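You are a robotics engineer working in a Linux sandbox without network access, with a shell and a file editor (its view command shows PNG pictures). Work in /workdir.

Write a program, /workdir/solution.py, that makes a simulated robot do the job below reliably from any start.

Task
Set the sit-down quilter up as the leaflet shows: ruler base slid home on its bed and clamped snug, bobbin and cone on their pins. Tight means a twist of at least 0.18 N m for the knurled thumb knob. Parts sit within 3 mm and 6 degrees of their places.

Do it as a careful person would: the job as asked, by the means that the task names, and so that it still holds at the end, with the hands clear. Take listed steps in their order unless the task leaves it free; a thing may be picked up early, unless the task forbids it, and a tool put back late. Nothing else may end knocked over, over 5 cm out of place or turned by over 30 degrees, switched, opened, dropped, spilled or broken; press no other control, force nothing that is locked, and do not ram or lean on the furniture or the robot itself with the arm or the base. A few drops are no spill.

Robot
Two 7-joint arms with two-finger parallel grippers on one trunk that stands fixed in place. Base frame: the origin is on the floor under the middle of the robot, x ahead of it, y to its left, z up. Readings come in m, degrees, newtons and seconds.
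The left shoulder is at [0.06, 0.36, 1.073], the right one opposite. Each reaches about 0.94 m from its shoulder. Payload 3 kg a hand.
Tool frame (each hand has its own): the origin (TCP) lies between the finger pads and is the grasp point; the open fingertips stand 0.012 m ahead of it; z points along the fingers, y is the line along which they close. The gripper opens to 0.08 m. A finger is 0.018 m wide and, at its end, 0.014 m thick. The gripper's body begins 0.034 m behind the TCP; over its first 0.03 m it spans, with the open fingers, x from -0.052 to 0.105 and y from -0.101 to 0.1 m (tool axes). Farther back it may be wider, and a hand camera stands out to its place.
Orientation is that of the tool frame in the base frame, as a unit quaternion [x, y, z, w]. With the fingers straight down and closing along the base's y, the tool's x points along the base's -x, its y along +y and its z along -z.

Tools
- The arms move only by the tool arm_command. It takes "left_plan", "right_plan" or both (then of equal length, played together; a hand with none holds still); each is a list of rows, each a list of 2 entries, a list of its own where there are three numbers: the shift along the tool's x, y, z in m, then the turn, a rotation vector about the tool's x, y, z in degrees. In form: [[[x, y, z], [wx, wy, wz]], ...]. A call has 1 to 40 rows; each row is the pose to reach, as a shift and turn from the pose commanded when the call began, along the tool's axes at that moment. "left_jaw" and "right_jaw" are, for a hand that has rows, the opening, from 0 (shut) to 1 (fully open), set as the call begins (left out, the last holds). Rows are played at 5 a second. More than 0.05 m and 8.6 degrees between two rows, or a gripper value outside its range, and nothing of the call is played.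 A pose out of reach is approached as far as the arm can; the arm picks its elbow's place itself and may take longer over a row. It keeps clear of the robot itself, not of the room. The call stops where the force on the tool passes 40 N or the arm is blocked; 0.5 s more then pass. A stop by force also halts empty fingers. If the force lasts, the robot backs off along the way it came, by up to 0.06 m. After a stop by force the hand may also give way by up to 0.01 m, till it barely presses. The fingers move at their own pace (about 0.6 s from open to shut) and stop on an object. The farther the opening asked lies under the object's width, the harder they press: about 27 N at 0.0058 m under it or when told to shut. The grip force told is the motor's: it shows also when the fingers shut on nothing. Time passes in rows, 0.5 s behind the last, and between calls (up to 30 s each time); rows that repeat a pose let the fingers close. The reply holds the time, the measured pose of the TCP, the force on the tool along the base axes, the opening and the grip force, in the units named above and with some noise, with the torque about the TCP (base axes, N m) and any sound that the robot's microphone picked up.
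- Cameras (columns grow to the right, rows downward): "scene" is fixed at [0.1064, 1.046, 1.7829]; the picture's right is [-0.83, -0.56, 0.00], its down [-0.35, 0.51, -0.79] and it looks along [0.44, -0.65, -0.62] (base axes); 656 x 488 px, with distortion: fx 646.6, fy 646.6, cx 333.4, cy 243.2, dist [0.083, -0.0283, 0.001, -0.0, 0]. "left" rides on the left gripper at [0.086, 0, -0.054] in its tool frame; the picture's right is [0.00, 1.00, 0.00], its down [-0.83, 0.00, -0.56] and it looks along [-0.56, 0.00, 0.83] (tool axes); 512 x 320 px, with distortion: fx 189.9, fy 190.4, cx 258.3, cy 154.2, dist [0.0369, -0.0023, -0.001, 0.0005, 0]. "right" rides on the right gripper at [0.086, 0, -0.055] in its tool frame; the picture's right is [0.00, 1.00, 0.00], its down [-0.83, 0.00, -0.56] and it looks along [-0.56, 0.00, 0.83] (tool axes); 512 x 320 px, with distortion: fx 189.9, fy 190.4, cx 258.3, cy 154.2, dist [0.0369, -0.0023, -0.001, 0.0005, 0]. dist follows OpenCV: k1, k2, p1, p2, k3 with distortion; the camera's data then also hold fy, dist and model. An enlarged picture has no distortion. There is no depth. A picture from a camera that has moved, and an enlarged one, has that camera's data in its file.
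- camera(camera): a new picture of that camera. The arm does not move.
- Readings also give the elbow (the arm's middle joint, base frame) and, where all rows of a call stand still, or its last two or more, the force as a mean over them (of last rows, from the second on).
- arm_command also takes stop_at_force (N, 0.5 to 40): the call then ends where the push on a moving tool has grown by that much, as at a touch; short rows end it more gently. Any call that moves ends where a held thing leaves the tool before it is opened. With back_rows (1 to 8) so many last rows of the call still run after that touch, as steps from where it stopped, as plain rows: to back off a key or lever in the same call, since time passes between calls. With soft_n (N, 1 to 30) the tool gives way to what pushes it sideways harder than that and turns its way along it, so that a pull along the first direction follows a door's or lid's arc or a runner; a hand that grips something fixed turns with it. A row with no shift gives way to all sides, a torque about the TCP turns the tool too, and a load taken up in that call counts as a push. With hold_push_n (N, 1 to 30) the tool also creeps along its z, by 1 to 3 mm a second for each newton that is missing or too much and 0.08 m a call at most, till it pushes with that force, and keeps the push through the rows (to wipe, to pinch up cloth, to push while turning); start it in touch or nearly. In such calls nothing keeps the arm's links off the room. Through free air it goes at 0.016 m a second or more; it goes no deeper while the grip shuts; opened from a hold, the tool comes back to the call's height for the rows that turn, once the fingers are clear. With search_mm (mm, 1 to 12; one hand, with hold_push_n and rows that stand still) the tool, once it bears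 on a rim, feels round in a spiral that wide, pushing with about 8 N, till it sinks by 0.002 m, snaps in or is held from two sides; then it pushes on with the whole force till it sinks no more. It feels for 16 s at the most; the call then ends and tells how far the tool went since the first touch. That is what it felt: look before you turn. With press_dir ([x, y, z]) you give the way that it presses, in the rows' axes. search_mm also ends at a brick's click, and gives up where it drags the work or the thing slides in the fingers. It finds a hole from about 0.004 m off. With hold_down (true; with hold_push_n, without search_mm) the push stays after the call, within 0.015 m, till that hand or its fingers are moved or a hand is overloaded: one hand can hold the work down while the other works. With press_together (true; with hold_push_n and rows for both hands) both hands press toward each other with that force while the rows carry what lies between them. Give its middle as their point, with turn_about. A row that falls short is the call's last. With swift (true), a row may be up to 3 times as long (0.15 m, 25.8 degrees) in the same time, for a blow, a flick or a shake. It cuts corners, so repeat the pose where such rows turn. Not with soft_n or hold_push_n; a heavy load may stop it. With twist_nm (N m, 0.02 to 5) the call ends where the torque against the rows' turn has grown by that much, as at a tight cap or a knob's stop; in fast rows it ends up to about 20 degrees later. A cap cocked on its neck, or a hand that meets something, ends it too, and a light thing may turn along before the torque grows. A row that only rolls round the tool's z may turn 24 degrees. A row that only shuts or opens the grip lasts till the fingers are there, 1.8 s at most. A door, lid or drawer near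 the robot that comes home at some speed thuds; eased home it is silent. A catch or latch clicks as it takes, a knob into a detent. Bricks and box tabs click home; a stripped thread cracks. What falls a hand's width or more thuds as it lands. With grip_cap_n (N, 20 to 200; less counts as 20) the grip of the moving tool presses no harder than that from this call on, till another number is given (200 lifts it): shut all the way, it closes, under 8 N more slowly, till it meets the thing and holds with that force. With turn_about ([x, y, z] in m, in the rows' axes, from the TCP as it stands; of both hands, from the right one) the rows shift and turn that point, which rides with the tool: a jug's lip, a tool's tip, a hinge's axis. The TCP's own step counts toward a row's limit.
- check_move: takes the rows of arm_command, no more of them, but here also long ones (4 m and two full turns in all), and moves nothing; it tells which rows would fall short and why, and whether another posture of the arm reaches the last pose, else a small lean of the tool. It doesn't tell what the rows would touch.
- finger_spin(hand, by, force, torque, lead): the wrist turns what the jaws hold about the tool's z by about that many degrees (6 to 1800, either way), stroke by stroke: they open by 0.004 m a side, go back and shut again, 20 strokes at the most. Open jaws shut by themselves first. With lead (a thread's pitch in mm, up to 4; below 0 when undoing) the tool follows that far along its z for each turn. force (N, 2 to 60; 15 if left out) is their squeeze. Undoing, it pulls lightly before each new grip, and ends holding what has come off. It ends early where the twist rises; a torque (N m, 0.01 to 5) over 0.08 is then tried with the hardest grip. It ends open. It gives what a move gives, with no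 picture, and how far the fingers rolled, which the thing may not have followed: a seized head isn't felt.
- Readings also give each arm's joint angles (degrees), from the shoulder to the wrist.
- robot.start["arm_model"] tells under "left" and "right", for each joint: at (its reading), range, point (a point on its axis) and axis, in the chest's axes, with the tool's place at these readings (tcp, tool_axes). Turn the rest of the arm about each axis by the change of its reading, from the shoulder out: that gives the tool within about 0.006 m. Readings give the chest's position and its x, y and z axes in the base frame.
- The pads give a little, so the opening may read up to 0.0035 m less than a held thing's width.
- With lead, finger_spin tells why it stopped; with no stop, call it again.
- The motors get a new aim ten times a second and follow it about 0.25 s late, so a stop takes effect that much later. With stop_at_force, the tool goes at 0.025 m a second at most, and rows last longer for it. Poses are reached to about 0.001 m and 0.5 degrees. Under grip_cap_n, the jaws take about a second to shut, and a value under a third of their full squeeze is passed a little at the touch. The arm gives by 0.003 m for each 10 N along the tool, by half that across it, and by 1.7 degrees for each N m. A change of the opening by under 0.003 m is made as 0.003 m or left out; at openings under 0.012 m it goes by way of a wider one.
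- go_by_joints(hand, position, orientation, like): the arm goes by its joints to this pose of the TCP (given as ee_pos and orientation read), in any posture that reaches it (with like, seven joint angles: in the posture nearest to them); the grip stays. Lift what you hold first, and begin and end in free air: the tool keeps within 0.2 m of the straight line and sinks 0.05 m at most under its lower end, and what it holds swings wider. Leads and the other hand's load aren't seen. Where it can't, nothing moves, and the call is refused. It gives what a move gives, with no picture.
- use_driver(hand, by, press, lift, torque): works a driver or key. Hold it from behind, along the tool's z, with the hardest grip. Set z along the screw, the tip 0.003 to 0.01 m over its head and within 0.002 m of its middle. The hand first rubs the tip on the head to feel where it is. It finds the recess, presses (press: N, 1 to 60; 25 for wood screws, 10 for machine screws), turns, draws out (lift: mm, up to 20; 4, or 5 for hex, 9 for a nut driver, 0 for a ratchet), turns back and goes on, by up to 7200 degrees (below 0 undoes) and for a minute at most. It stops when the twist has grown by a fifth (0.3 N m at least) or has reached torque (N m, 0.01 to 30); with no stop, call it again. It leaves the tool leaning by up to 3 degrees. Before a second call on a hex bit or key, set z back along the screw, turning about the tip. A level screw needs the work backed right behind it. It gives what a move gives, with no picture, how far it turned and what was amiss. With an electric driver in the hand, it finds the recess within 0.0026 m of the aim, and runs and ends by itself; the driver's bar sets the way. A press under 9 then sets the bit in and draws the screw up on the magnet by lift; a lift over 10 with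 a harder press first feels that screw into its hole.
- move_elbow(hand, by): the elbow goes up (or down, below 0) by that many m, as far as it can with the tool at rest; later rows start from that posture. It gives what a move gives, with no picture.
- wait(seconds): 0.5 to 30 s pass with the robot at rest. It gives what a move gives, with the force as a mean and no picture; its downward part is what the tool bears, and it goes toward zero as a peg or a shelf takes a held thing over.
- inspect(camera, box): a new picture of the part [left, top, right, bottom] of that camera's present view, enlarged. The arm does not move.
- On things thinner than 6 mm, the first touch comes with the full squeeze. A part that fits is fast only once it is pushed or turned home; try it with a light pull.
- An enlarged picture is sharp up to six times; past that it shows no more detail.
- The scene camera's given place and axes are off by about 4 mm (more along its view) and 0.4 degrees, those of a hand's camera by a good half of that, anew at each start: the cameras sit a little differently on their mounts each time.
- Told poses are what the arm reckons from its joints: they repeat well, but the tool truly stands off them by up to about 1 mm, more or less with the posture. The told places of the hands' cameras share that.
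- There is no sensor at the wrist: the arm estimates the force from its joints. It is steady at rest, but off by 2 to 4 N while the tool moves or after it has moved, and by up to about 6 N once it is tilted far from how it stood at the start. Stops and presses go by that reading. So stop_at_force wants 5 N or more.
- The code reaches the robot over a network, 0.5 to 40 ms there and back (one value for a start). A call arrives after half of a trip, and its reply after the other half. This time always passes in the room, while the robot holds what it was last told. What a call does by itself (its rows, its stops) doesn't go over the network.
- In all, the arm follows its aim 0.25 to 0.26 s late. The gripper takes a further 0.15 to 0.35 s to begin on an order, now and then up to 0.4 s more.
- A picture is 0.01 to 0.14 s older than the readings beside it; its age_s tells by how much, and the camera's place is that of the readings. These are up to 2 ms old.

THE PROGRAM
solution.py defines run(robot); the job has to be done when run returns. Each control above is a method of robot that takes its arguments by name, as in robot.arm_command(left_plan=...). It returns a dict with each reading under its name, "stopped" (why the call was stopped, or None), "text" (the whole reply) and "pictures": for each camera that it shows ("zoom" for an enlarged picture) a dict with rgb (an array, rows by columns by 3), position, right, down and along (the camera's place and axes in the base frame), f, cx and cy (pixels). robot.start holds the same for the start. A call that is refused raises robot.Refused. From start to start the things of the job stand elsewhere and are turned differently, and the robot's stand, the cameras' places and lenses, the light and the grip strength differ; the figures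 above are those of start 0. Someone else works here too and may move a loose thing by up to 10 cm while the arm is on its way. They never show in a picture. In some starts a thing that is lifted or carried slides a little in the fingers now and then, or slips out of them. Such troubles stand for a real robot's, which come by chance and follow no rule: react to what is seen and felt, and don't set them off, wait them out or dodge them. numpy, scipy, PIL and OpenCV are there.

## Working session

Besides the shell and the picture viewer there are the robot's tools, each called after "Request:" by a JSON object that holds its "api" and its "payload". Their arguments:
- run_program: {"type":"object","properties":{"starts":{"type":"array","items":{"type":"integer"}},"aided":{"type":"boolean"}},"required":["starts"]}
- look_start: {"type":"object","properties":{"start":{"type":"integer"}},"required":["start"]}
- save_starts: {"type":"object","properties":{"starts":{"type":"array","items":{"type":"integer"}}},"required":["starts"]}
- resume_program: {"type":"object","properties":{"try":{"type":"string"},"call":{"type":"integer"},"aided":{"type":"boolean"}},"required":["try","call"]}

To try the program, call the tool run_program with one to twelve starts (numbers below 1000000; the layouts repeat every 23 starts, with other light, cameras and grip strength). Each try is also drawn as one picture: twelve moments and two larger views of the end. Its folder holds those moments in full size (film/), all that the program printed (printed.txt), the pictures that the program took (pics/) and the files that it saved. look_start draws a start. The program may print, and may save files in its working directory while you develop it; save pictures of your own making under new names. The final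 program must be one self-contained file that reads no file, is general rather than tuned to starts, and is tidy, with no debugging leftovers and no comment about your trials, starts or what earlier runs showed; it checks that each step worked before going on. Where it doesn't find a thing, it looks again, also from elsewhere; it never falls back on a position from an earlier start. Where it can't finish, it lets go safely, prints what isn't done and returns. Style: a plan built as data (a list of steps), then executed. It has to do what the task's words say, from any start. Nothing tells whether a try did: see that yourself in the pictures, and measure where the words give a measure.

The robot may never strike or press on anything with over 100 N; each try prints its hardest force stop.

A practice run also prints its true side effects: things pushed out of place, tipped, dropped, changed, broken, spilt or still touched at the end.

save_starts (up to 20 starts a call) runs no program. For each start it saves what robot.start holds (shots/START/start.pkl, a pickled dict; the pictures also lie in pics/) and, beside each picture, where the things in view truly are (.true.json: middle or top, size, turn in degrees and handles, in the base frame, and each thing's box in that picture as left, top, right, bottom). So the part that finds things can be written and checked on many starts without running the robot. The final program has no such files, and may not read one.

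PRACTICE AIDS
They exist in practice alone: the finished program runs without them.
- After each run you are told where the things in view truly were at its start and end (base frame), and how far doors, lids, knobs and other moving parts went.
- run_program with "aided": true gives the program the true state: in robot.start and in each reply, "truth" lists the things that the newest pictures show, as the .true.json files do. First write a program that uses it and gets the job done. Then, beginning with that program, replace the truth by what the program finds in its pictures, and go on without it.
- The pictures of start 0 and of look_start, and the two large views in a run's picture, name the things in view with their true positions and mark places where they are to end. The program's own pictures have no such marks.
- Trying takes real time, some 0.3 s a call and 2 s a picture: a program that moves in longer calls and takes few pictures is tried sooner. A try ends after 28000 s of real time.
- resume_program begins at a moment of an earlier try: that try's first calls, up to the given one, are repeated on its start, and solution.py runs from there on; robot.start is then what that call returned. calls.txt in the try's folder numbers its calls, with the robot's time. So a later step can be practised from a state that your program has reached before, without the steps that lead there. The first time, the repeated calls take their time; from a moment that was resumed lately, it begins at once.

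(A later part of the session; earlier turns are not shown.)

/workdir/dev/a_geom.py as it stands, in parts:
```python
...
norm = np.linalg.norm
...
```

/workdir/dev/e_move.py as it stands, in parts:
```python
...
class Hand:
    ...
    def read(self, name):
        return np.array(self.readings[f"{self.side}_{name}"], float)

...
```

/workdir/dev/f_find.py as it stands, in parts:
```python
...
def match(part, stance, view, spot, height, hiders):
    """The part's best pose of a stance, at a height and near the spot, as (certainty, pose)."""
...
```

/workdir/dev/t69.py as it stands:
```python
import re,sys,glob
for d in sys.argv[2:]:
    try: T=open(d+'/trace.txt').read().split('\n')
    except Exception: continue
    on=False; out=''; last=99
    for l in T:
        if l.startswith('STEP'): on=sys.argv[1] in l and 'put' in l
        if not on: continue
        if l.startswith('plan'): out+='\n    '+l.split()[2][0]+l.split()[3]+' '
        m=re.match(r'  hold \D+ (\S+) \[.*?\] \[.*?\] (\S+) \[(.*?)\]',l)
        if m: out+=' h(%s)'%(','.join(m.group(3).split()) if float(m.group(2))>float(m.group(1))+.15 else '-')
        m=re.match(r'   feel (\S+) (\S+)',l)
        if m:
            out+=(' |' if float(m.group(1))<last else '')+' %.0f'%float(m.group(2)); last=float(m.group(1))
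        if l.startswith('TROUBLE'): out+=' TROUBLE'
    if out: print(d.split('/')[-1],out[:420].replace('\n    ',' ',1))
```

```bash
cd /workdir/runs; p(){ awk -v a=$2 -v b=$3 -F'[][]' '/^\[/{n=$2+0} n>=a&&n<=b' $1/trace.txt | grep -v "match\|^       \[" | cut -c1-150; }; p 053_start5 174 186; echo; p 053_start10 164 194; echo; p 053_start11 148 156; grep -c "held thing left" 05[23]*/trace.txt
```

```text
[174] go_ l0 t336 [0.5284,0.532,0.8203] F[-2.8,-0.7,-4.5] M[-0.49,0.02,0.11] g0.0058/43.1 q[-38,30,28,148,-144,82,78]  
[175] go_ l0 t337 [0.563,0.535,0.8486] F[-3.0,0.2,-2.7] M[-0.77,-0.01,-0.02] g0.0058/42.9 q[-51,25,39,142,-135,63,68]  
[176] go_ l0 t338 [0.5963,0.5389,0.8762] F[-4.3,-1.6,-4.0] M[-0.39,-0.04,-0.01] g0.0058/43.5 q[-63,26,51,135,-120,51,52]  
[177] go_ l0 t340 [0.632,0.5419,0.9043] F[-3.6,-1.4,-3.5] M[-0.42,-0.07,-0.04] g0.0058/42.9 q[-70,32,59,126,-100,48,33]  
[178] go_ l0 t341 [0.666,0.5446,0.9318] F[-3.8,-1.7,-6.2] M[-0.3,-0.18,-0.07] g0.0058/43.3 q[-67,33,58,117,-78,49,15]  
[179] go_ l0 t342 [0.7002,0.5479,0.9602] F[-2.2,-1.7,-3.9] M[-0.17,-0.24,-0.04] g0.0058/42.9 q[-64,40,61,104,-61,60,1]  
[180] go_ l0 t343 [0.7002,0.5482,0.9598] F[-2.5,0.5,-5.8] M[-0.25,-0.37,-0.03] g0.0058/42.5 q[-63,39,59,103,-59,59,-17]  
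[181] go_ l0 t344 [0.7001,0.548,0.96] F[-2.2,-1.6,-5.4] M[-0.09,-0.3,-0.04] g0.0058/43.0 q[-58,34,51,104,-53,55,-37]  
[182] go_ l0 t345 [0.7004,0.5481,0.96] F[-2.1,-1.8,-6.2] M[0.03,-0.14,-0.12] g0.0058/42.9 q[-52,30,43,105,-48,51,-58]  
[183] go_ l0 t347 [0.7003,0.5484,0.9595] F[-1.4,-1.6,-6.5] M[-0.06,-0.07,0.01] g0.0058/43.2 q[-47,29,38,105,-44,50,-78]  
[184] go_ l0 t348 [0.6998,0.5485,0.9599] F[-1.3,0.2,-5.5] M[-0.24,-0.1,-0.03] g0.0058/43.1 q[-43,27,32,106,-40,48,-98]  
[185] go_ l0 t349 [0.7001,0.548,0.9599] F[-2.0,-1.7,-6.7] M[-0.09,-0.18,-0.1] g0.0058/43.3 q[-37,25,26,106,-36,46,-115]  
[186] go_ l0 t350 [0.7007,0.5479,0.9624] F[-0.6,0.3,-1.5] M[0.0,-0.04,-0.04] g0.0/33.5 q[-32,24,20,106,-33,46,-127]  STOP stopped (left hand): the hel
TROUBLE the left arm was stopped on its way (stopped (left hand): the held thing left the tool; the commanded pose is now the measured one)

[164] go_ l0 t265 [0.4116,0.2963,0.8931] F[3.3,0.5,1.1] M[-0.18,0.3,0.42] g0.0299/0.0 q[-32,50,68,161,-113,134,77]  
[165] go_ l0 t267 [0.4617,0.3451,0.7433] F[0.8,-1.0,1.1] M[-0.34,0.06,0.42] g0.0299/0.0 q[-19,63,37,144,-131,128,83]  
[166] arm l3 t268 [0.4616,0.3452,0.7435] F[0.83,-0.95,1.05] M[-0.32,0.05,0.41] g0.0299/0.0 q[-19,63,37,144,-131,127,83] {'left_jaw': 0.375} 
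[167] arm l9 t271 [0.4967,0.3802,0.7433] F[0.31,-2.15,1.08] M[-0.16,-0.12,0.4] g0.0299/0.1 q[-21,59,32,142,-136,120,81] {'stop_at_force': 12} 
[168] arm l6 t273 [0.4967,0.3802,0.7429] F[0.44,-2.31,1.21] M[-0.17,-0.14,0.38] g0.006/22.7 q[-21,59,32,142,-136,120,81] {'left_jaw': 0.0} 
[169] arm l9 t276 [0.4967,0.3803,0.793] F[1.14,-0.64,-5.7] M[-0.17,0.0,0.39] g0.006/22.7 q[-24,50,37,148,-133,118,79]  
[170] go_ l0 t277 [0.5311,0.3836,0.8203] F[0.6,-1.2,-4.6] M[-0.31,0.2,0.3] g0.006/23.2 q[-41,44,51,148,-131,103,70]  
[171] go_ l0 t278 [0.5658,0.3863,0.848] F[1.7,-0.1,-5.7] M[-0.2,-0.01,0.2] g0.006/22.5 q[-49,37,59,143,-121,84,63]  
[172] go_ l0 t279 [0.6,0.3895,0.8765] F[-1.3,-0.5,-5.0] M[-0.18,0.05,-0.05] g0.006/23.0 q[-57,36,65,136,-110,71,53]  
[173] go_ l0 t280 [0.635,0.392,0.9047] F[-1.1,-1.0,-6.9] M[-0.21,-0.05,0.21] g0.006/22.7 q[-62,41,72,128,-98,69,40]  
[174] go_ l0 t281 [0.6691,0.3953,0.9319] F[0.4,0.3,-5.5] M[-0.34,0.08,0.19] g0.006/23.1 q[-56,34,63,118,-76,59,27]  
[175] go_ l0 t282 [0.7012,0.3991,0.959] F[0.6,-0.8,-2.4] M[-0.07,-0.12,0.12] g0.0/17.5 q[-53,38,62,107,-61,63,15]  STOP stopped (left hand): the held 
TROUBLE the left arm was stopped on its way (stopped (left hand): the held thing left the tool; the commanded pose is now the measured one)
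[176] go_ l0 t284 [0.6558,0.4191,1.0478] F[0.1,-1.7,-0.8] M[0.13,0.15,-0.08] g0.0/17.7 q[-60,36,69,95,-32,86,15]  
[177] arm l3 t286 [0.6558,0.419,1.0479] F[0.35,-1.77,-0.92] M[0.18,0.14,-0.05] g0.08/0.1 q[-60,36,69,95,-32,86,15] {'left_jaw': 1.0} 
plan ruler base left 0.18 1 [[-0.0, 0.0, -1.0], [0.0, 0.0, -1.0]]
[180] arm l6 t289 [0.6558,0.419,1.0479] F[0.4,-1.75,-1.01] M[0.15,0.14,-0.05] g0.0382/0.0 q[-60,36,69,95,-32,86,15] {'left_jaw': 0.475} 
[181] go_ l0 t291 [0.6322,0.3479,0.9184] F[1.8,-0.9,0.3] M[0.07,0.23,0.02] g0.0382/0.0 q[-30,30,35,104,-16,71,30]  
[182] go_ l0 t293 [0.6157,0.3506,0.8749] F[0.8,-0.3,-0.1] M[0.17,0.02,-0.02] g0.0382/0.0 q[-4,24,6,114,-2,56,47]  
[183] go_ l0 t294 [0.6214,0.3873,0.9041] F[0.8,-1.6,-1.1] M[0.08,0.17,-0.14] g0.0382/0.0 q[22,18,-25,124,12,40,62]  
[184] go_ l0 t295 [0.6215,0.3875,0.8838] F[0.0,-2.4,0.2] M[-0.05,0.01,0.06] g0.0382/0.0 q[22,20,-24,125,13,38,61]  
[185] arm l3 t296 [0.6214,0.3873,0.8839] F[-0.23,-2.07,0.16] M[-0.05,0.0,0.06] g0.0382/0.1 q[22,20,-24,125,13,38,61] {'left_jaw': 0.475} 
  close ruler base 0.9 0.73 [ 0.0003  0.0001 -0.0006]
[187] arm l4 t298 [0.6215,0.3881,0.8453] F[1.66,-1.08,-0.51] M[-0.07,0.29,0.03] g0.0382/0.1 q[20,25,-22,124,17,34,59]  
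  close ruler base 0.89 0.77 [ 0.0001 -0.     -0.0002]
[189] arm l6 t300 [0.6214,0.3879,0.8131] F[1.0,-1.17,0.52] M[-0.05,0.09,0.0] g0.0382/0.1 q[18,29,-20,124,19,30,57] {'stop_at_force': 12} 
[190] arm l6 t302 [0.6214,0.3878,0.813] F[1.16,-1.31,0.76] M[-0.02,0.15,0.12] g0.0269/22.8 q[18,29,-20,124,19,30,57] {'left_jaw': 0.0} 
[191] arm l5 t304 [0.6214,0.3876,0.8288] F[0.85,-0.2,-6.31] M[0.07,0.28,-0.1] g0.0269/23.1 q[19,27,-21,124,18,32,58]  
[192] go_ l0 t304 [0.6214,0.3876,0.8288] F[0.7,0.1,-6.4] M[0.03,0.29,-0.1] g0.0269/22.7 q[19,27,-21,124,18,32,58]  
[193] go_ l0 t305 [0.5869,0.4063,0.8304] F[-2.7,-0.1,10.0] M[0.1,0.41,-0.08] g0.0221/1.2 q[17,22,-21,131,17,28,50]  
[194] go_ l0 t306 [0.5875,0.4066,0.8326] F[2.0,-1.3,-1.0] M[-0.15,0.18,-0.04] g0.0/17.0 q[17,22,-21,131,16,28,50]  STOP stopped (left hand): the held 
TROUBLE the left arm was stopped on its way (stopped (left hand): the held thing left the tool; the commanded pose is now the measured one)

[149] arm l4 t324 [0.7522,0.3876,0.8449] F[0.15,-0.05,0.39] M[0.08,0.0,0.07] g0.0382/0.1 q[-136,-65,118,88,62,66,-12]  
  close ruler base 0.97 0.75 [ 0.0001 -0.0001 -0.0001]
[151] arm l6 t326 [0.7526,0.3875,0.8129] F[-0.18,0.68,1.15] M[0.03,0.06,0.16] g0.0382/0.0 q[-138,-68,120,88,63,64,-12] {'stop_at_force': 12} 
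[152] arm l6 t328 [0.7525,0.3874,0.813] F[-0.39,0.54,1.36] M[-0.02,0.15,0.11] g0.0265/30.3 q[-138,-68,120,88,63,64,-12] {'left_jaw': 0.0} 
[153] arm l5 t330 [0.7526,0.3874,0.829] F[0.15,0.35,-5.18] M[0.05,0.13,-0.12] g0.0265/29.6 q[-137,-66,118,88,62,65,-12]  
[154] go_ l0 t330 [0.7526,0.3874,0.8292] F[0.5,0.3,-4.5] M[0.06,0.13,-0.05] g0.0265/29.9 q[-136,-68,117,88,64,66,-13]  
[155] go_ l0 t332 [0.7053,0.3885,0.8325] F[-0.5,0.1,5.2] M[-0.03,-0.06,0.09] g0.0/21.0 q[-129,-63,115,100,65,63,-10]  STOP stopped (left hand): the he
TROUBLE the left arm was stopped on its way (stopped (left hand): the held thing left the tool; the commanded pose is now the measured one)
[156] go_ l0 t333 [0.6538,0.3683,1.0472] F[0.7,-0.3,-0.3] M[0.13,0.07,-0.1] g0.0/21.3 q[-121,-45,101,96,39,90,-27]  
052_start1/trace.txt:0
052_start10/trace.txt:0
052_start3/trace.txt:0
052_start5/trace.txt:0
052_start6/trace.txt:0
052_start7/trace.txt:0
053_start0/trace.txt:0
053_start10/trace.txt:7
053_start11/trace.txt:9
053_start2/trace.txt:0
053_start3/trace.txt:0
053_start4/trace.txt:0
053_start5/trace.txt:6
053_start9/trace.txt:0
```

```bash
cd /workdir/runs; ls 053_start5 053_start5/film; cat 053_start5/printed.txt | tail -30 | cut -c1-250
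```

```text
053_start5:
calls.txt
film
film.png
grasp_knob.pkl
log.pkl
pics
printed.txt
solution.py
step0.pkl
step1.pkl
step2.pkl
trace.txt

053_start5/film:
00_0s.png
01_40s.png
02_52s.png
03_69s.png
04_114s.png
05_129s.png
06_186s.png
07_237s.png
08_279s.png
09_327s.png
10_364s.png
11_416s.png
cpu 333 Stopped: the ruler base is not to be seen. Not done: put the ruler base on the bed; slide the ruler base home; put the washer on the stud; put the knob on the stud.
```

```bash
cd /workdir/runs; for d in 03[5-9]* 04* 05*; do n=$(grep -c "^\[.*held thing left" $d/trace.txt 2>/dev/null); c=$(grep -c "^\[" $d/trace.txt 2>/dev/null); [ "${c:-0}" -gt 150 ] && echo -n "${d/_start/s}:$n/$c "; done; echo; grep -H "^\[.*held thing left" 0[34]*/trace.txt | sed -E 's/ F\[.*//' | cut -c1-100
```

```text
036s0:1/432 038s1:0/528 038s4:0/589 039s1:0/185 040s1:0/301 041s4:0/157 043s10:0/286 043s8:0/159 046s0:2/683 046s10:4/740 046s2:0/603 047s0:0/736 047s10:0/345 047s3:0/4376 048s0:0/166 052s1:0/615 052s10:0/624 052s3:0/848 052s5:0/524 052s6:0/554 052s7:0/747 053s0:0/390 053s10:2/153 053s11:3/360 053s2:0/436 053s3:0/448 053s4:0/461 053s5:2/178 053s9:0/445 
035_start0/trace.txt:[14] arm l8 t226 [0.6344,0.2475,0.7992]
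036_start0/trace.txt:[402] arm r5 t960 [0.6386,-0.0962,0.8331]
038_start2/trace.txt:[46] go_ r0 t62 [0.6385,-0.3831,0.985]
046_start0/trace.txt:[157] arm l8 t257 [0.6438,0.2519,0.8111]
046_start0/trace.txt:[644] arm r5 t1273 [0.6368,-0.1212,0.9524]
046_start10/trace.txt:[50] go_ r0 t69 [0.6793,-0.3319,0.8678]
046_start10/trace.txt:[74] go_ l0 t110 [0.6443,0.07,0.8137]
046_start10/trace.txt:[207] arm l8 t360 [0.6599,0.4342,0.8543]
046_start10/trace.txt:[521] go_ l0 t802 [0.5729,0.0243,0.7914]
```

View /workdir/runs/053_start5/film/11_416s.png

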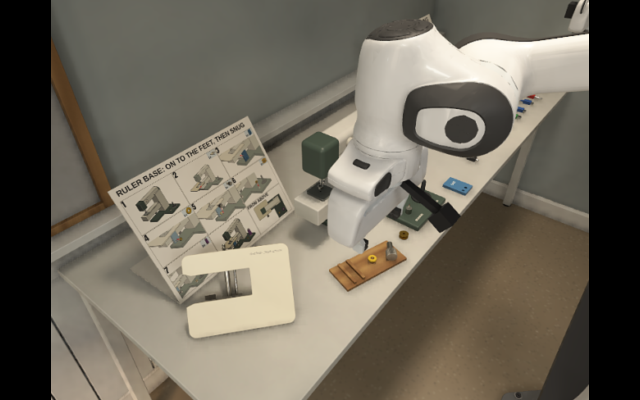

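```bash
cd /workdir/dev; cat a_geom.py b_kin.py; cat sim.py | head -60
```

```text
"""Set up the sit-down quilter: ruler base, clamp jaw, washer, knob, bobbin, cone."""
import collections
import heapq
import itertools

import cv2
import numpy as np
from scipy import ndimage
from scipy.spatial.transform import Rotation

# ---------------------------------------------------------------- geometry

X, Y, Z = np.eye(3)
inv = np.linalg.inv
norm = np.linalg.norm


def vec(*values):
    return np.array(values, float)


def unit(v):
    v = np.asarray(v, float)
    return v / norm(v, axis=-1, keepdims=True)


def frame(rotation=np.eye(3), origin=(0, 0, 0)):
    pose = np.eye(4)
    pose[:3, :3], pose[:3, 3] = rotation, origin
    return pose


def shift(x=0.0, y=0.0, z=0.0):
    return frame(origin=(x, y, z))


def turn(axis, degrees):
    return frame(Rotation.from_rotvec(np.asarray(axis, float) * degrees, degrees=True).as_matrix())


def on_plane(x, y, z, yaw=0.0):
    return shift(x, y, z) @ turn(Z, yaw)


def aimed(origin, z_axis, x_hint):
    """The frame at origin with the given z axis and its x axis toward x_hint."""
    z_axis = unit(z_axis)
    x_axis = unit(x_hint - z_axis * (z_axis @ x_hint))
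    return frame(np.c_[x_axis, np.cross(z_axis, x_axis), z_axis], origin)


def moved(pose, by):
    """The pose shifted along the base axes."""
    return frame(pose[:3, :3], pose[:3, 3] + by)


def apply(pose, points):
    return np.asarray(points, float) @ pose[:3, :3].T + pose[:3, 3]


def yaw_of(pose):
    return np.degrees(np.arctan2(pose[1, 0], pose[0, 0]))


def wrap(degrees):
    return (degrees + 180.0) % 360.0 - 180.0


def angle_between(a, b):
    return np.degrees(np.arccos(np.clip(unit(a) @ unit(b), -1, 1)))


def rotation_to(a, b):
    """Rotation vector (degrees, in a's axes) that takes pose a to pose b."""
    return Rotation.from_matrix(a[:3, :3].T @ b[:3, :3]).as_rotvec(degrees=True)


def apart(a, b):
    return norm(a[:3, 3] - b[:3, 3]), norm(rotation_to(a, b))


def between(a, b, step, degrees):
    """Poses on the straight way from a to b, without a."""
    way, spin = b[:3, 3] - a[:3, 3], rotation_to(a, b)
    count = int(max(1, np.ceil(norm(way) / step), np.ceil(norm(spin) / degrees)))
    return [moved(a @ turn(spin, i / count), way * i / count) for i in range(1, count + 1)]


def swept(a, b, points, turning, long_way):
    """Poses through the points that turn about the vertical and lean over from a to b.

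    turning tells between which shares of the way they do so.
    """
    x, y, z, w = Rotation.from_matrix(b[:3, :3] @ a[:3, :3].T).as_quat()
    yaw = wrap(2 * np.degrees(np.arctan2(z, w)))
    yaw -= 360 * np.sign(yaw) * long_way
    lean = rotation_to(a, turn(Z, -yaw) @ b)
    lengths = np.r_[0, np.cumsum(norm(np.diff(points, axis=0), axis=1) + 1e-9)]
    knots = np.array([(0, 0), (turning[0], 0), (turning[1], 1), (1, 1)])
    steps = np.diff(knots, axis=0) * (lengths[-1] / 0.05, np.hypot(yaw, norm(lean)) / 15)
    marks = np.r_[0, np.cumsum(np.ceil(steps.max(1)) + 1e-9)]
    shares = np.transpose([np.interp(np.arange(marks[-1]), marks, knot) for knot in knots.T])
    return [frame((turn(Z, k * yaw) @ a @ turn(lean, k))[:3, :3],
                  [np.interp(share * lengths[-1], lengths, axis) for axis in np.transpose(points)])
            for share, k in shares]


# ---------------------------------------------------------------- arm model

UPPER_ARM, ELBOW_OFFSET, FOREARM, WRIST_OFFSET, WRIST_TO_TCP = 0.316, 0.0825, 0.384, 0.088, 0.207
LINKS = [(0, 0, 0), (0, 0, -90), (0, UPPER_ARM, 90), (ELBOW_OFFSET, 0, 90),
         (-ELBOW_OFFSET, FOREARM, -90), (0, 0, 90), (WRIST_OFFSET, WRIST_TO_TCP, 90)]
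LINK_FRAMES = [turn(X, twist) @ shift(a, 0, d) for a, d, twist in LINKS]
JOINT_SIGN = vec(1, 1, 1, -1, 1, -1, 1)
JOINT_ZERO = vec(0, 0, 0, 0, 0, 180, 180)
# Balls that cover the links: link, centre in its frame, radius.
ARM_BALLS = np.array(
    [(1, 0, -0.12, 0, 0.062), (1, 0, -0.18, 0, 0.06), (2, 0, 0, -0.08, 0.06),
     (2, 0.08, 0.05, 0, 0.06), (3, 0, 0, 0.055, 0.06), (3, -0.08, 0.07, 0, 0.06),
     (4, 0, 0, -0.24, 0.058), (4, 0, 0.04, -0.18, 0.052), (4, 0, 0.08, -0.13, 0.036),
     (4, 0, 0.09, -0.08, 0.036), (4, 0, 0.082, 0, 0.052), (4, 0, 0.04, 0, 0.054),
     (5, 0, 0, 0.005, 0.052), (5, 0.045, 0, 0, 0.05), (5, 0.088, 0.04, 0, 0.048),
     (5, 0.088, 0, 0, 0.048), (5, 0.088, -0.035, 0, 0.046)])


def hand_balls(opening):
    """Balls (centre in the tool frame, radius) that cover a hand."""
    balls = [(0, y, z, r) for y in np.linspace(-0.082, 0.082, 11)
             for z, r in ((-0.053, 0.021), (-0.069, 0.021), (-0.085, 0.021))]
    balls += [(0, 0, -0.115, 0.034), (0, 0, -0.14, 0.045)]
    balls += [(-0.04, y, z, 0.0135) for y in (-0.006, 0.006) for z in (-0.052, -0.072)]
    balls += [(0.0905, 0, -0.061, 0.021), (0.065, 0, -0.075, 0.011), (0.048, 0, -0.084, 0.011),
              (0.03, 0, -0.093, 0.011)]
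    for side in (-1, 1):
        y = opening / 2
        balls += [(0, side * 0.045, -0.125, 0.03), (0, side * 0.07, -0.12, 0.022), (0, side * 0.09, -0.11, 0.012)]
        balls += [(x, side * (y + 0.007), z, 0.0068) for x in (-0.003, 0.003) for z in (0.0052, -0.003)]
        balls += [(0, side * (y + 0.012), -0.015, 0.009), (0, side * (y + 0.016), -0.028, 0.011)]
    return np.array(balls)


class Kinematics:
    """One arm. The left one is worked out as the mirror image of the right one."""

    def __init__(self, start, side):
        model = start["arm_model"][side]
        self.outward = 1 if side == "left" else -1
        self.mirror = np.diag([1.0, -self.outward, 1.0, 1.0])
        chest = frame(np.transpose(start["chest axes"]), start["chest position"])
        self.shoulder = chest @ shift(*model["point"][0])
        self.low, self.high = np.array(model["range"]).T

    def frames(self, joints):
        """Link frames (n, 7, 4, 4), unmirrored and from the shoulder, for joint readings (n, 7)."""
        angles = np.radians(np.atleast_2d(joints) * JOINT_SIGN + JOINT_ZERO)
        spin = np.tile(np.eye(4), angles.shape + (1, 1))
        spin[..., 0, 0] = spin[..., 1, 1] = np.cos(angles)
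        spin[..., 1, 0] = np.sin(angles)
        spin[..., 0, 1] = -spin[..., 1, 0]
        chain = itertools.accumulate((LINK_FRAMES[i] @ spin[:, i] for i in range(7)), np.matmul)
        return np.stack(list(chain), 1)

    def tool(self, joints):
        return self.shoulder @ self.mirror @ self.frames(joints)[:, 6] @ self.mirror

    def local(self, pose):
        return self.mirror @ inv(self.shoulder) @ pose @ self.mirror

    def balls(self, joints):
        """Centres (n, k, 3) of the arm's balls in the base frame."""
        links = (self.shoulder @ self.mirror @ self.frames(joints))[:, ARM_BALLS[:, 0].astype(int)]
        return np.einsum("nkij,kj->nki", links[..., :3, :3], ARM_BALLS[:, 1:4]) + links[..., :3, 3]

    def margin(self, joints):
        """Degrees left to the nearest joint limit or to the stretched elbow."""
        joints = np.atleast_2d(joints)
        return np.minimum(np.minimum(joints - self.low, self.high - joints).min(1), joints[:, 3] - 27)

    def solutions(self, pose, step=6.0):
        """All postures that reach the pose, for a sweep of the last joint."""
        goal = self.local(pose)
        last = np.arange(self.low[6] + step / 2, self.high[6], step)
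        angle = np.radians(last + JOINT_ZERO[6])[:, None]
        x6 = np.cos(angle) * goal[:3, 0] - np.sin(angle) * goal[:3, 1]
        z6 = np.cross(x6, -goal[:3, 2])
        wrist = goal[:3, 3] - WRIST_TO_TCP * goal[:3, 2] - WRIST_OFFSET * x6
        reach, line = norm(wrist, axis=1), unit(wrist)
        upper, lower = np.hypot(UPPER_ARM, ELBOW_OFFSET), np.hypot(FOREARM, ELBOW_OFFSET)
        flat = line - z6 * np.sum(line * z6, 1)[:, None]
        found = []
        with np.errstate(invalid="ignore"):
            at_elbow = np.arccos((upper ** 2 + lower ** 2 - reach ** 2) / (2 * upper * lower))
            bend = np.pi - at_elbow + np.arctan(ELBOW_OFFSET / UPPER_ARM) + np.arctan(ELBOW_OFFSET / FOREARM)
            lean = (np.arccos((lower ** 2 + reach ** 2 - upper ** 2) / (2 * lower * reach))
                    + np.arctan(ELBOW_OFFSET / FOREARM))
            swing = np.arccos(np.cos(lean) / norm(flat, axis=1))[:, None]
            for way, back in itertools.product((1, -1), (1, -1)):
                z5 = np.cos(swing) * unit(flat) + way * np.sin(swing) * np.cross(z6, unit(flat))
                y3 = unit(np.cross(line, z5))
                z3 = np.cos(bend)[:, None] * z5 - np.sin(bend)[:, None] * np.cross(y3, z5)
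                q1 = np.arctan2(back * z3[:, 1], back * z3[:, 0])
                y1 = np.c_[-np.sin(q1), np.cos(q1), 0 * q1]
                raw = np.c_[q1, back * np.arccos(z3[:, 2]), signed(y1, y3, z3), -bend,
                            signed(y3, -z6, z5), signed(np.cross(z5, z6), x6, z6), angle]
                joints = (np.degrees(raw) - JOINT_ZERO) * JOINT_SIGN
                found.append((joints - self.low) % 360 + self.low)
            found = np.vstack(found)
            return found[self.margin(found) > 0]

    def follow(self, joints, poses):
        """Postures (n, steps, 7) that n starting postures pass when the tool follows the poses."""
        joints = np.array(np.atleast_2d(joints), float)
        passed = []
        for pose in poses:
            goal = self.local(pose)
            for _ in range(3):
                links = self.frames(joints)
                axes, tip = links[:, :, :3, 2], links[:, 6]
                slide = np.cross(axes, tip[:, None, :3, 3] - links[:, :, :3, 3])
                jacobian = np.concatenate([slide, 0.3 * axes], 2) * JOINT_SIGN[:, None]
                spin = 0.5 * np.cross(tip[:, :3, :3], goal[:3, :3], axis=-2).sum(-1)
                error = np.c_[goal[:3, 3] - tip[:, :3, 3], 0.3 * spin]
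                square = jacobian.transpose(0, 2, 1) @ jacobian + 1e-4 * np.eye(6)
                joints += np.degrees(jacobian @ np.linalg.solve(square, error[..., None]))[..., 0]
            passed.append(joints.copy())
        return np.stack(passed, 1)


def signed(a, b, axis):
    return np.arctan2(np.sum(np.cross(a, b) * axis, -1), np.sum(a * b, -1))
"""offline kinematic dry run: python3 sim.py 0 1 r5 ..."""
exec(open('/workdir/dev/g.py').read())
import time,io,contextlib,traceback
SURVEY=pickle.load(open('/workdir/dev/survey.pkl','rb'))
class Fake:
    class Refused(Exception): pass
    def __init__(s,start): s.start=start; s.r=dict(start); s.n=0; s.grasping=True; s.width={}; s.cmd={}; s.worst=[]; s.hops=0; s.hs=[]
    def put(s,h,q,gap=None):
        P=s.J.__dict__[h].kin.tool(q)[0]
        s.r.update({h+'_ee_pos':P[:3,3],h+'_orientation':Rotation.from_matrix(P[:3,:3]).as_quat(),h+'_joint angles':q,h+'_mean force':[0,0,0]})
    def arm_command(s,**k):
        s.n+=1; h='left' if 'left_plan' in k else 'right'; H=s.J.__dict__[h]; A=H.aim
        poses=[A@shift(*r[0])@turn(r[1],1) for r in k[h+'_plan']]
        q=H.kin.follow(H.joints,poses+poses[-1:])[0]
        if H.kin.margin(q).min()<0: s.worst.append(('LIMIT',s.step,round(H.kin.margin(q).min(),1)))
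        s.put(h,q[-1])
        if h+'_jaw' in k: s.r[h+'_finger_gap']=k[h+'_jaw']*0.08 or s.width.get(h,0)*(k.get('stop_at_force') is None and len(poses)==6 and s.grasping)
        return dict(s.r,stopped='twist' if 'twist_nm' in k else None)
    def go_by_joints(s,hand,like,**k):
        s.n+=1; H=s.J.__dict__[hand]; q=np.linspace(H.joints,like,12); s.hops+=1
        if H.part:
            T=H.kin.tool(q); s.hs[-1].append(placed(T@H.seat,H.part.corners)[...,2].min(1).mean()-TABLE)
        room=H.transit_room(q) if not H.part else np.minimum(np.minimum(H.arm_room(q),H.room.hand_room(T,H.gap)),H.room.clearance(placed(T@H.seat,H.part.corners),0))
        if room.min()<0.005: s.worst.append(('NEAR',s.step,H.part and H.part.name,round(room.min()*1000)))
        s.put(hand,np.array(like)); return dict(s.r,stopped=None)
class Dry(Job):
    def close_in(s,hand,part,grip,lead): return True
    def check_hold(s,hand): pass
    def confirm(s,*a): pass
    def look_again(s,*a): pass
    def find(s,part): s.note(part,s.poses[part])
    def grasp(s,hand,part,grip): hand.robot.width[hand.side]=grip.width; hand.robot.hs.append([]); hand.robot.picks.append(part.name[-4:]+hand.side[0].upper()); return Job.grasp(s,hand,part,grip)
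    def square_jaw(s): return True
Hand.look=lambda *a: types.SimpleNamespace(hiders=[])
def fit(f,pose,*a,**k): return pose,1.0
pinpoint=fit
def layout(key):
    rnd=key.startswith('r'); rng=np.random.default_rng(int(key.lstrip('r'))); s=int(key.lstrip('r'))%12
    S=SURVEY[s]; T=S['T']; M=on_plane(*S['M'][:2,3],TABLE,yaw_of(S['M']))
    c=lambda k:np.array(T[k]['centre']); jy=T['jaw']['yaw']
    P={BASE:shift(*c('base')[:2],TABLE)@turn(Z,T['base']['yaw']-90)@BASE.stances[0][0],JAW:on_plane(*c('jaw')[:2],TABLE+0.026,jy),WASHER:shift(*c('washer')[:2],TABLE+0.016),
       KNOB:shift(*c('knob')[:2],TABLE+0.008),BOBBIN:shift(*c('bobbin')[:2],TABLE),CONE:shift(*c('cone')[:2],TABLE),BOARD:on_plane(*c('jaw')[:2],TABLE,jy)}
    if rnd:
        M2=on_plane(rng.choice([.78,.78,.83,.88]),rng.choice([0,.056,.107,.157,.208,.26,.309]),TABLE)
        P={k:M2@inv(M)@v for k,v in P.items()}; M=M2
    return s,M,P,(rng if rnd else None)
def make(key):
    s,M,P,rng=layout(key)
    R=Fake(pickle.load(open(f'/workdir/shots/{s}/start.pkl','rb'))); J=Dry(R); R.J=J; R.picks=[]
    J.place_machine(M); J.table_front=TABLE_FRONT; J.room.table_front=M[0,3]+TABLE_FRONT
    J.room.things['leaflet']=[LEAFLET.at(M@SURVEY[s]['leaflet'])]
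    for p in (CONE,BOBBIN) if rng else (): del P[p]
    for p,v in P.items(): J.note(p,v)
    B=P[BOARD]
    J.note(BOARD,B); J.room.things['risers']=[b.at(B) for b in RISERS]
    for p in (CONE,BOBBIN) if rng else ():
        while True:
            x=apply(M,(rng.uniform(-.235,.1),rng.uniform(-.56,.1 if p is BOBBIN else -.13),0))
            if J.room.clearance(x[None,None]+np.array([0.01,0.1 if p is BOBBIN else 0.25,0.1])[:,None]*Z,0,('table',))[0]>p.radius+0.015: break
        J.note(p,shift(*x))
```

```bash
cd /workdir/runs; head -qn1 05[23]*/printed.txt | cut -c1-60; grep -h "GRID knob" 053_start{0,2,3}/trace.txt | cut -c1-120 | head -36
```

```text
cpu 357 The quilter is set up.
cpu 195 The quilter is set up.
cpu 488 Stopped: the washer could not be gripped. Not done: 
cpu 169 The quilter is set up.
cpu 300 The quilter is set up.
cpu 67 The quilter is set up.
cpu 97 Stopped: the left arm was stopped on its way (stopped
cpu 651 Stopped: no hand can bring the washer to its place. 
cpu 299 The quilter is set up.
cpu 415 The quilter is set up.
cpu 458 The quilter is set up.
cpu 333 Stopped: the ruler base is not to be seen. Not done:
cpu 85 The quilter is set up.
GRID knob y0.0 z0.0 at [0.1 0.1] depth 2 Fx [2, 5] Fyz [ 0.8 -1.4] end [ 0.5 -0.3 -0. ] 0.0268
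GRID knob y0.0 z-0.8 at [ 0.1 -0.4] depth 2 Fx [1, 4] Fyz [-0.3 -0.4] end [ 1.  0. -1.] 0.0268
GRID knob y0.0 z0.8 at [-0.4  1. ] depth 2 Fx [2, 4] Fyz [1. 0.] end [ 0.6 -0.6  1. ] 0.0268
GRID knob y0.0 z-1.6 at [-0.5 -1.2] depth 2 Fx [2, 4] Fyz [ 0.3 -1. ] end [ 0.8 -0.7 -1.4] 0.0268
GRID knob y0.0 z1.6 at [-0.4  2.1] depth 8 Fx [0, 0, 0, 1, 1, 1] Fyz [1.2 0.7] end [ 7.9 -0.6  2.7] 0.0268
GRID knob y0.0 z-2.4 at [ 0.3 -2.4] depth 2 Fx [3, 6] Fyz [-0.4 -1.3] end [ 1.3  0.2 -2.7] 0.0268
GRID knob y0.0 z2.4 at [-0.4  2.1] depth 8 Fx [0, 0, 0, 0, 0, 0] Fyz [0.3 0.1] end [7.7 0.  2.5] 0.0268
GRID knob y-0.7 z2.0 at [-1.   1.9] depth 8 Fx [2, 0, 0, 0, 0, 0] Fyz [-0.6  1.4] end [ 8.4 -1.2  2.8] 0.0268
GRID knob y0.7 z2.0 at [1.  1.9] depth 2 Fx [1, 5] Fyz [0.1 0.6] end [0.1 0.7 1.7] 0.0268
GRID knob y-1.4 z2.0 at [-1.3  1.9] depth 2 Fx [1, 4] Fyz [1.4 1.3] end [ 2.  -1.2  2.5] 0.0268
GRID knob y1.4 z2.0 at [1.5 2.3] depth 2 Fx [1, 5] Fyz [ 0.7 -0.2] end [0.8 1.3 1.9] 0.0268
GRID knob y0.0 z0.0 at [-0.9 -0.3] depth 2 Fx [2, 4] Fyz [-0.7 -0.4] end [ 0.3 -0.9 -0.6] 0.0268
GRID knob y0.0 z-0.8 at [-0.  -0.6] depth 2 Fx [2, 5] Fyz [-0.2 -0.4] end [ 0.4 -0.2 -0.8] 0.0268
GRID knob y0.0 z0.8 at [-0.   0.9] depth 2 Fx [1, 4] Fyz [-1.5  0.1] end [0.5 0.3 0.7] 0.0268
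GRID knob y0.0 z-1.6 at [-0.4 -1.7] depth 2 Fx [3, 4] Fyz [-0.7 -0.4] end [ 0.1 -0.3 -1.8] 0.0268
GRID knob y0.0 z1.6 at [-0.6  1.7] depth 2 Fx [2, 5] Fyz [-0.2 -0.1] end [ 0.8 -0.5  1.5] 0.0268
GRID knob y0.0 z-2.4 at [ 0.1 -2.4] depth 5 Fx [2, 3, 3, 4] Fyz [-0.6 -1.3] end [ 3.   0.8 -3.2] 0.0268
GRID knob y0.0 z2.4 at [-0.3  1.9] depth 2 Fx [3, 5] Fyz [-0.9 -1.3] end [ 0.2 -0.4  2.2] 0.0268
GRID knob y-0.7 z-1.9 at [-0.5 -2. ] depth 2 Fx [2, 4] Fyz [-0.3 -0.5] end [-0.  -0.4 -1.8] 0.0268
GRID knob y0.7 z-1.9 at [ 0.7 -1.7] depth 2 Fx [2, 5] Fyz [-1.2 -0.6] end [ 0.4  0.6 -2.1] 0.0268
GRID knob y-1.4 z-1.9 at [-1.5 -1.8] depth 2 Fx [1, 5] Fyz [-0.9 -1.6] end [ 0.2 -1.  -1.5] 0.0268
GRID knob y1.4 z-1.9 at [ 0.9 -1. ] depth 2 Fx [2, 5] Fyz [-0.2 -0.3] end [ 0.5  1.  -1.6] 0.0268
GRID knob y0.0 z0.0 at [ 0.1 -0.4] depth 2 Fx [2, 5] Fyz [-0.3 -0. ] end [ 0.8  0.5 -0.2] 0.027
GRID knob y0.0 z-0.8 at [ 0.1 -1.3] depth 2 Fx [2, 6] Fyz [-0.3  0.3] end [ 0.2  0.5 -1.3] 0.027
GRID knob y0.0 z0.8 at [0.2 1.1] depth 8 Fx [1, -1, 0, 0, 1, 0] Fyz [-0.5 -0.4] end [7.7 0.2 1.7] 0.027
GRID knob y0.0 z-1.6 at [ 0.4 -1.7] depth 2 Fx [3, 6] Fyz [-0.9 -1.2] end [ 1.1  0.3 -1.8] 0.027
GRID knob y0.0 z1.6 at [0.2 1.6] depth 8 Fx [0, 0, 0, -1, -1, -1] Fyz [-0.1  0.3] end [7.6 0.1 1.9] 0.027
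GRID knob y0.0 z-2.4 at [ 0.4 -2.1] depth 2 Fx [3, 4] Fyz [-0.7 -0.3] end [ 0.7  0.3 -2.1] 0.027
GRID knob y0.0 z2.4 at [0.1 2.8] depth 2 Fx [1, 4] Fyz [0.3 0.3] end [1.1 0.2 2.8] 0.027
GRID knob y-0.7 z1.3 at [-0.4  1.3] depth 8 Fx [0, -1, 0, 0, 0, 1] Fyz [-1.   0.3] end [7.6 0.1 1.7] 0.027
GRID knob y0.7 z1.3 at [1.4 2.1] depth 2 Fx [1, 5] Fyz [-0.6 -0.8] end [1.3 1.4 1.7] 0.027
GRID knob y-1.4 z1.3 at [-1.1  1.6] depth 8 Fx [0, -1, 0, 0, 0, 0] Fyz [ 2.  -0.9] end [ 7.9 -0.7  1.9] 0.027
GRID knob y1.4 z1.3 at [1.6 1. ] depth 2 Fx [1, 4] Fyz [-0.8 -2.6] end [0.4 2.1 1. ] 0.027
```

```bash
cd /workdir/runs; grep -h "GRID knob" 053_start{4,9}/trace.txt | cut -c11-75; grep -h BEST 053*/trace.txt | tr '\n' ';'; cd ../dev; python3 t69.py knob ../runs/052_start{1,5,6,7,10} 2>&1 | cut -c1-200 | head -30; sed -n 60,200p sim.py
```

```text
y0.0 z0.0 at [0.2 0.2] depth 2 Fx [1, 4] Fyz [ 1.5 -0. ] end [ 0.
y0.0 z-0.8 at [ 0.4 -1.3] depth 2 Fx [0, 4] Fyz [1.5 0.1] end [ 0
y0.0 z0.8 at [0.1 0.6] depth 2 Fx [0, 4] Fyz [1.3 0.2] end [ 0.4 
y0.0 z-1.6 at [-0.  -1.8] depth 2 Fx [1, 4] Fyz [1.3 0.2] end [ 0
y0.0 z1.6 at [-0.   1.1] depth 8 Fx [0, 3, 0, 0, 0, 0] Fyz [-0.3 
y0.0 z-2.4 at [-0.1 -2.1] depth 2 Fx [0, 4] Fyz [1.7 0.9] end [ 0
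y0.0 z2.4 at [-0.5  2.7] depth 8 Fx [0, 0, 0, 0, 0, 0] Fyz [0.1 0
y-0.7 z2.1 at [-1.   1.8] depth 2 Fx [0, 4] Fyz [1.7 1.4] end [ 1
y0.7 z2.1 at [0.3 1.8] depth 8 Fx [0, 0, 1, 1, 1, 1] Fyz [1.4 0.6
y-1.4 z2.1 at [-1.7  1.8] depth 2 Fx [1, 4] Fyz [ 1.1 -0.5] end [
y1.4 z2.1 at [1.1 1.7] depth 8 Fx [1, 3, 0, 1, 1, 1] Fyz [-1.1  0
y0.0 z0.0 at [ 0.  -0.3] depth 8 Fx [1, 1, 1, 1, 0, 1] Fyz [ 0.8 
y0.0 z-0.8 at [-0.1 -0.9] depth 8 Fx [0, 1, 1, 0, 1, 0] Fyz [-0.1
y0.0 z0.8 at [-0.1  0.4] depth 8 Fx [-1, -1, -1, -1, -2, -2] Fyz 
y0.0 z-1.6 at [ 0.1 -1.5] depth 8 Fx [3, 0, 1, 0, -1, 0] Fyz [-1.
y0.0 z1.6 at [0.  1.5] depth 0.5 Fx [4] Fyz [-0.4  0.3] end [-0.3
y0.0 z-2.4 at [-0.2 -2.6] depth 2 Fx [3, 5] Fyz [-0.8 -0.1] end [
y0.0 z2.4 at [-0.1  2.3] depth 0.5 Fx [4] Fyz [0.8 0.3] end [-0.3
y-0.7 z-0.2 at [-1.   0.2] depth 8 Fx [0, 0, 0, 1, 0, 0] Fyz [-0.
y0.7 z-0.2 at [ 1.  -0.1] depth 8 Fx [0, 1, 1, 0, 1, 1] Fyz [0.3 
y-1.4 z-0.2 at [-1.  -0.4] depth 8 Fx [2, 1, 2, 2, 1, 1] Fyz [2.8
y1.4 z-0.2 at [ 1.4 -0.5] depth 2 Fx [1, 4] Fyz [-0.4  0.1] end [
BEST washer 0.4 -1.16;BEST knob -0.27 2.02;BEST washer 0.07 -0.88;BEST knob -0.0 -1.89;BEST washer 0.42 -1.02;BEST knob -0.7 1.28;BEST washer -0.05 -1.51;BEST knob 0.55 2.12;BEST washer -0.44 -0.43;BEST knob -0.23 -0.18;052_start1  l0.8 
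    l0.87  h(-) h(0.6,-0.2,1.4) | 4 2 1 1 2 -0 2 2 1 1
052_start5  l0.61  h(-0.6,-0.4,0.5) h(1.3,-0.1,-0.6) | 6 0 0 0 0 1 0 0 -1 -1
052_start6  r0.69  h(0.4,0.2,0.6) h(-) | 3 4 0 -0 0 -0 0 0 0 0
052_start7  l0.72  h(0.4,-0.2,0.5) h(0.8,-0.,3.3) | 5 2 1 1 -1 -0 2 3 3 2
052_start10  l0.67  h(-) h(-) | 3 5 5 8 h(-0.9,-0.,3.8) | 3 4 -0 -1 -1 -0 -0 -1 -0 2
        J.note(p,shift(*x))
    for h in J.hands: R.put(h.side,h.joints)
    return R,J
if __name__=='__main__':
  for key in sys.argv[1:]:
    R,J=make(key); t=time.time(); out=io.StringIO(); res='ok'
    where='M(%.2f,%.2f) '%tuple(J.machine[:2,3])+' '.join('%s(%d,%d)'%(p.name[:3],*J.on_machine(J.poses[p])[:2,3]*1000) for p in (BOBBIN,CONE))
    with contextlib.redirect_stdout(out):
        for n,(name,*step) in enumerate(PLAN):
            if n==0: continue
            R.step=n; print('STEP',name)
            try: step[0](J,*step[1:])
            except Trouble as e: res=f'FAIL {n} {e}'; break
            except Exception: res=traceback.format_exc(); break
    open(f'/tmp/sim_{key}.txt','w').write(out.getvalue())
    print(key,where,res,'%ds'%(time.time()-t),'calls',R.n,' '.join('%s:%dx%d'%(p.strip(),len(h),1000*np.mean(h or [0])) for p,h in zip(R.picks,R.hs)),R.worst[:4] or '',flush=True)
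```

```bash
cd /workdir/dev; cat > t70.py <<'E'
import re,glob,numpy as np
for f in sorted(glob.glob('/workdir/runs/0*/trace.txt')):
    g={}; L=open(f).read().split('\n'); slip='held thing left' in '\n'.join(L)
    if not slip: continue
    out=[]
    for l in L:
        m=re.match(r'\[(\d+)\] (\w+) ([lr])\d+ t(\d+) \[(.*?)\].* g([\d.]+)/([\d.]+)',l)
        if not m: continue
        n,k,h,t,p,gap,F=m.groups(); p=np.array(eval(p)); t=int(t); gap=float(gap); F=float(F)
        if h in g:
            G=g[h]; G['d']+=np.linalg.norm(p-G['p']); G['p']=p
            if 'held thing left' in l: out.append('SLIP[%s] w%.0f t%d d%.2f'%(n,G['w']*1000,t-G['t'],G['d'])); del g[h]
            elif F<5:
                if G['d']>0.03: out.append('w%.0f t%d d%.2f'%(G['w']*1000,t-G['t'],G['d']))
                del g[h]
        elif F>10 and gap>0.003: g[h]=dict(t=t,p=p,d=0,w=gap)
    print(f.split('/')[3],' | '.join(out))
E
python3 t70.py
```

```text
015_start0 SLIP[33] w15 t8 d0.48
035_start0 SLIP[14] w52 t1 d0.03 | w52 t61 d0.72
036_start0 w52 t62 d0.82 | w21 t52 d1.02 | w27 t45 d0.42 | w24 t20 d0.54 | SLIP[402] w24 t7 d0.21
038_start2 SLIP[46] w15 t15 d0.63
046_start0 w14 t19 d0.17 | w27 t15 d0.28 | w6 t49 d0.63 | SLIP[157] w52 t2 d0.04 | w52 t64 d0.74 | w20 t43 d0.50 | w27 t40 d0.42 | w24 t17 d0.31 | SLIP[644] w20 t12 d0.49
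046_start10 SLIP[50] w20 t14 d0.48 | w15 t4 d0.05 | w15 t18 d0.15 | w52 t13 d0.24 | SLIP[207] w27 t2 d0.04 | w27 t13 d0.22 | w6 t50 d0.63 | w52 t60 d0.53 | w21 t151 d1.61 | SLIP[521] w27 t6 d0.08 | w15 t18 d0.12 | w27 t167 d1.70 | w27 t78 d0.71 | w14 t19 d0.17 | w27 t122 d1.13
053_start10 w20 t15 d0.39 | w15 t17 d0.18 | w52 t13 d0.23 | w27 t12 d0.18 | SLIP[175] w6 t9 d0.31 | w27 t3 d0.06
053_start11 w14 t17 d0.16 | SLIP[66] w24 t6 d0.11 | w24 t22 d0.67 | w52 t21 d0.66 | SLIP[155] w26 t4 d0.06 | w26 t13 d0.23 | w6 t51 d0.64 | SLIP[404] w20 t160 d0.57
053_start5 w14 t20 d0.09 | SLIP[67] w52 t6 d0.20 | w52 t19 d0.54 | w27 t13 d0.20 | SLIP[186] w6 t17 d0.32
```

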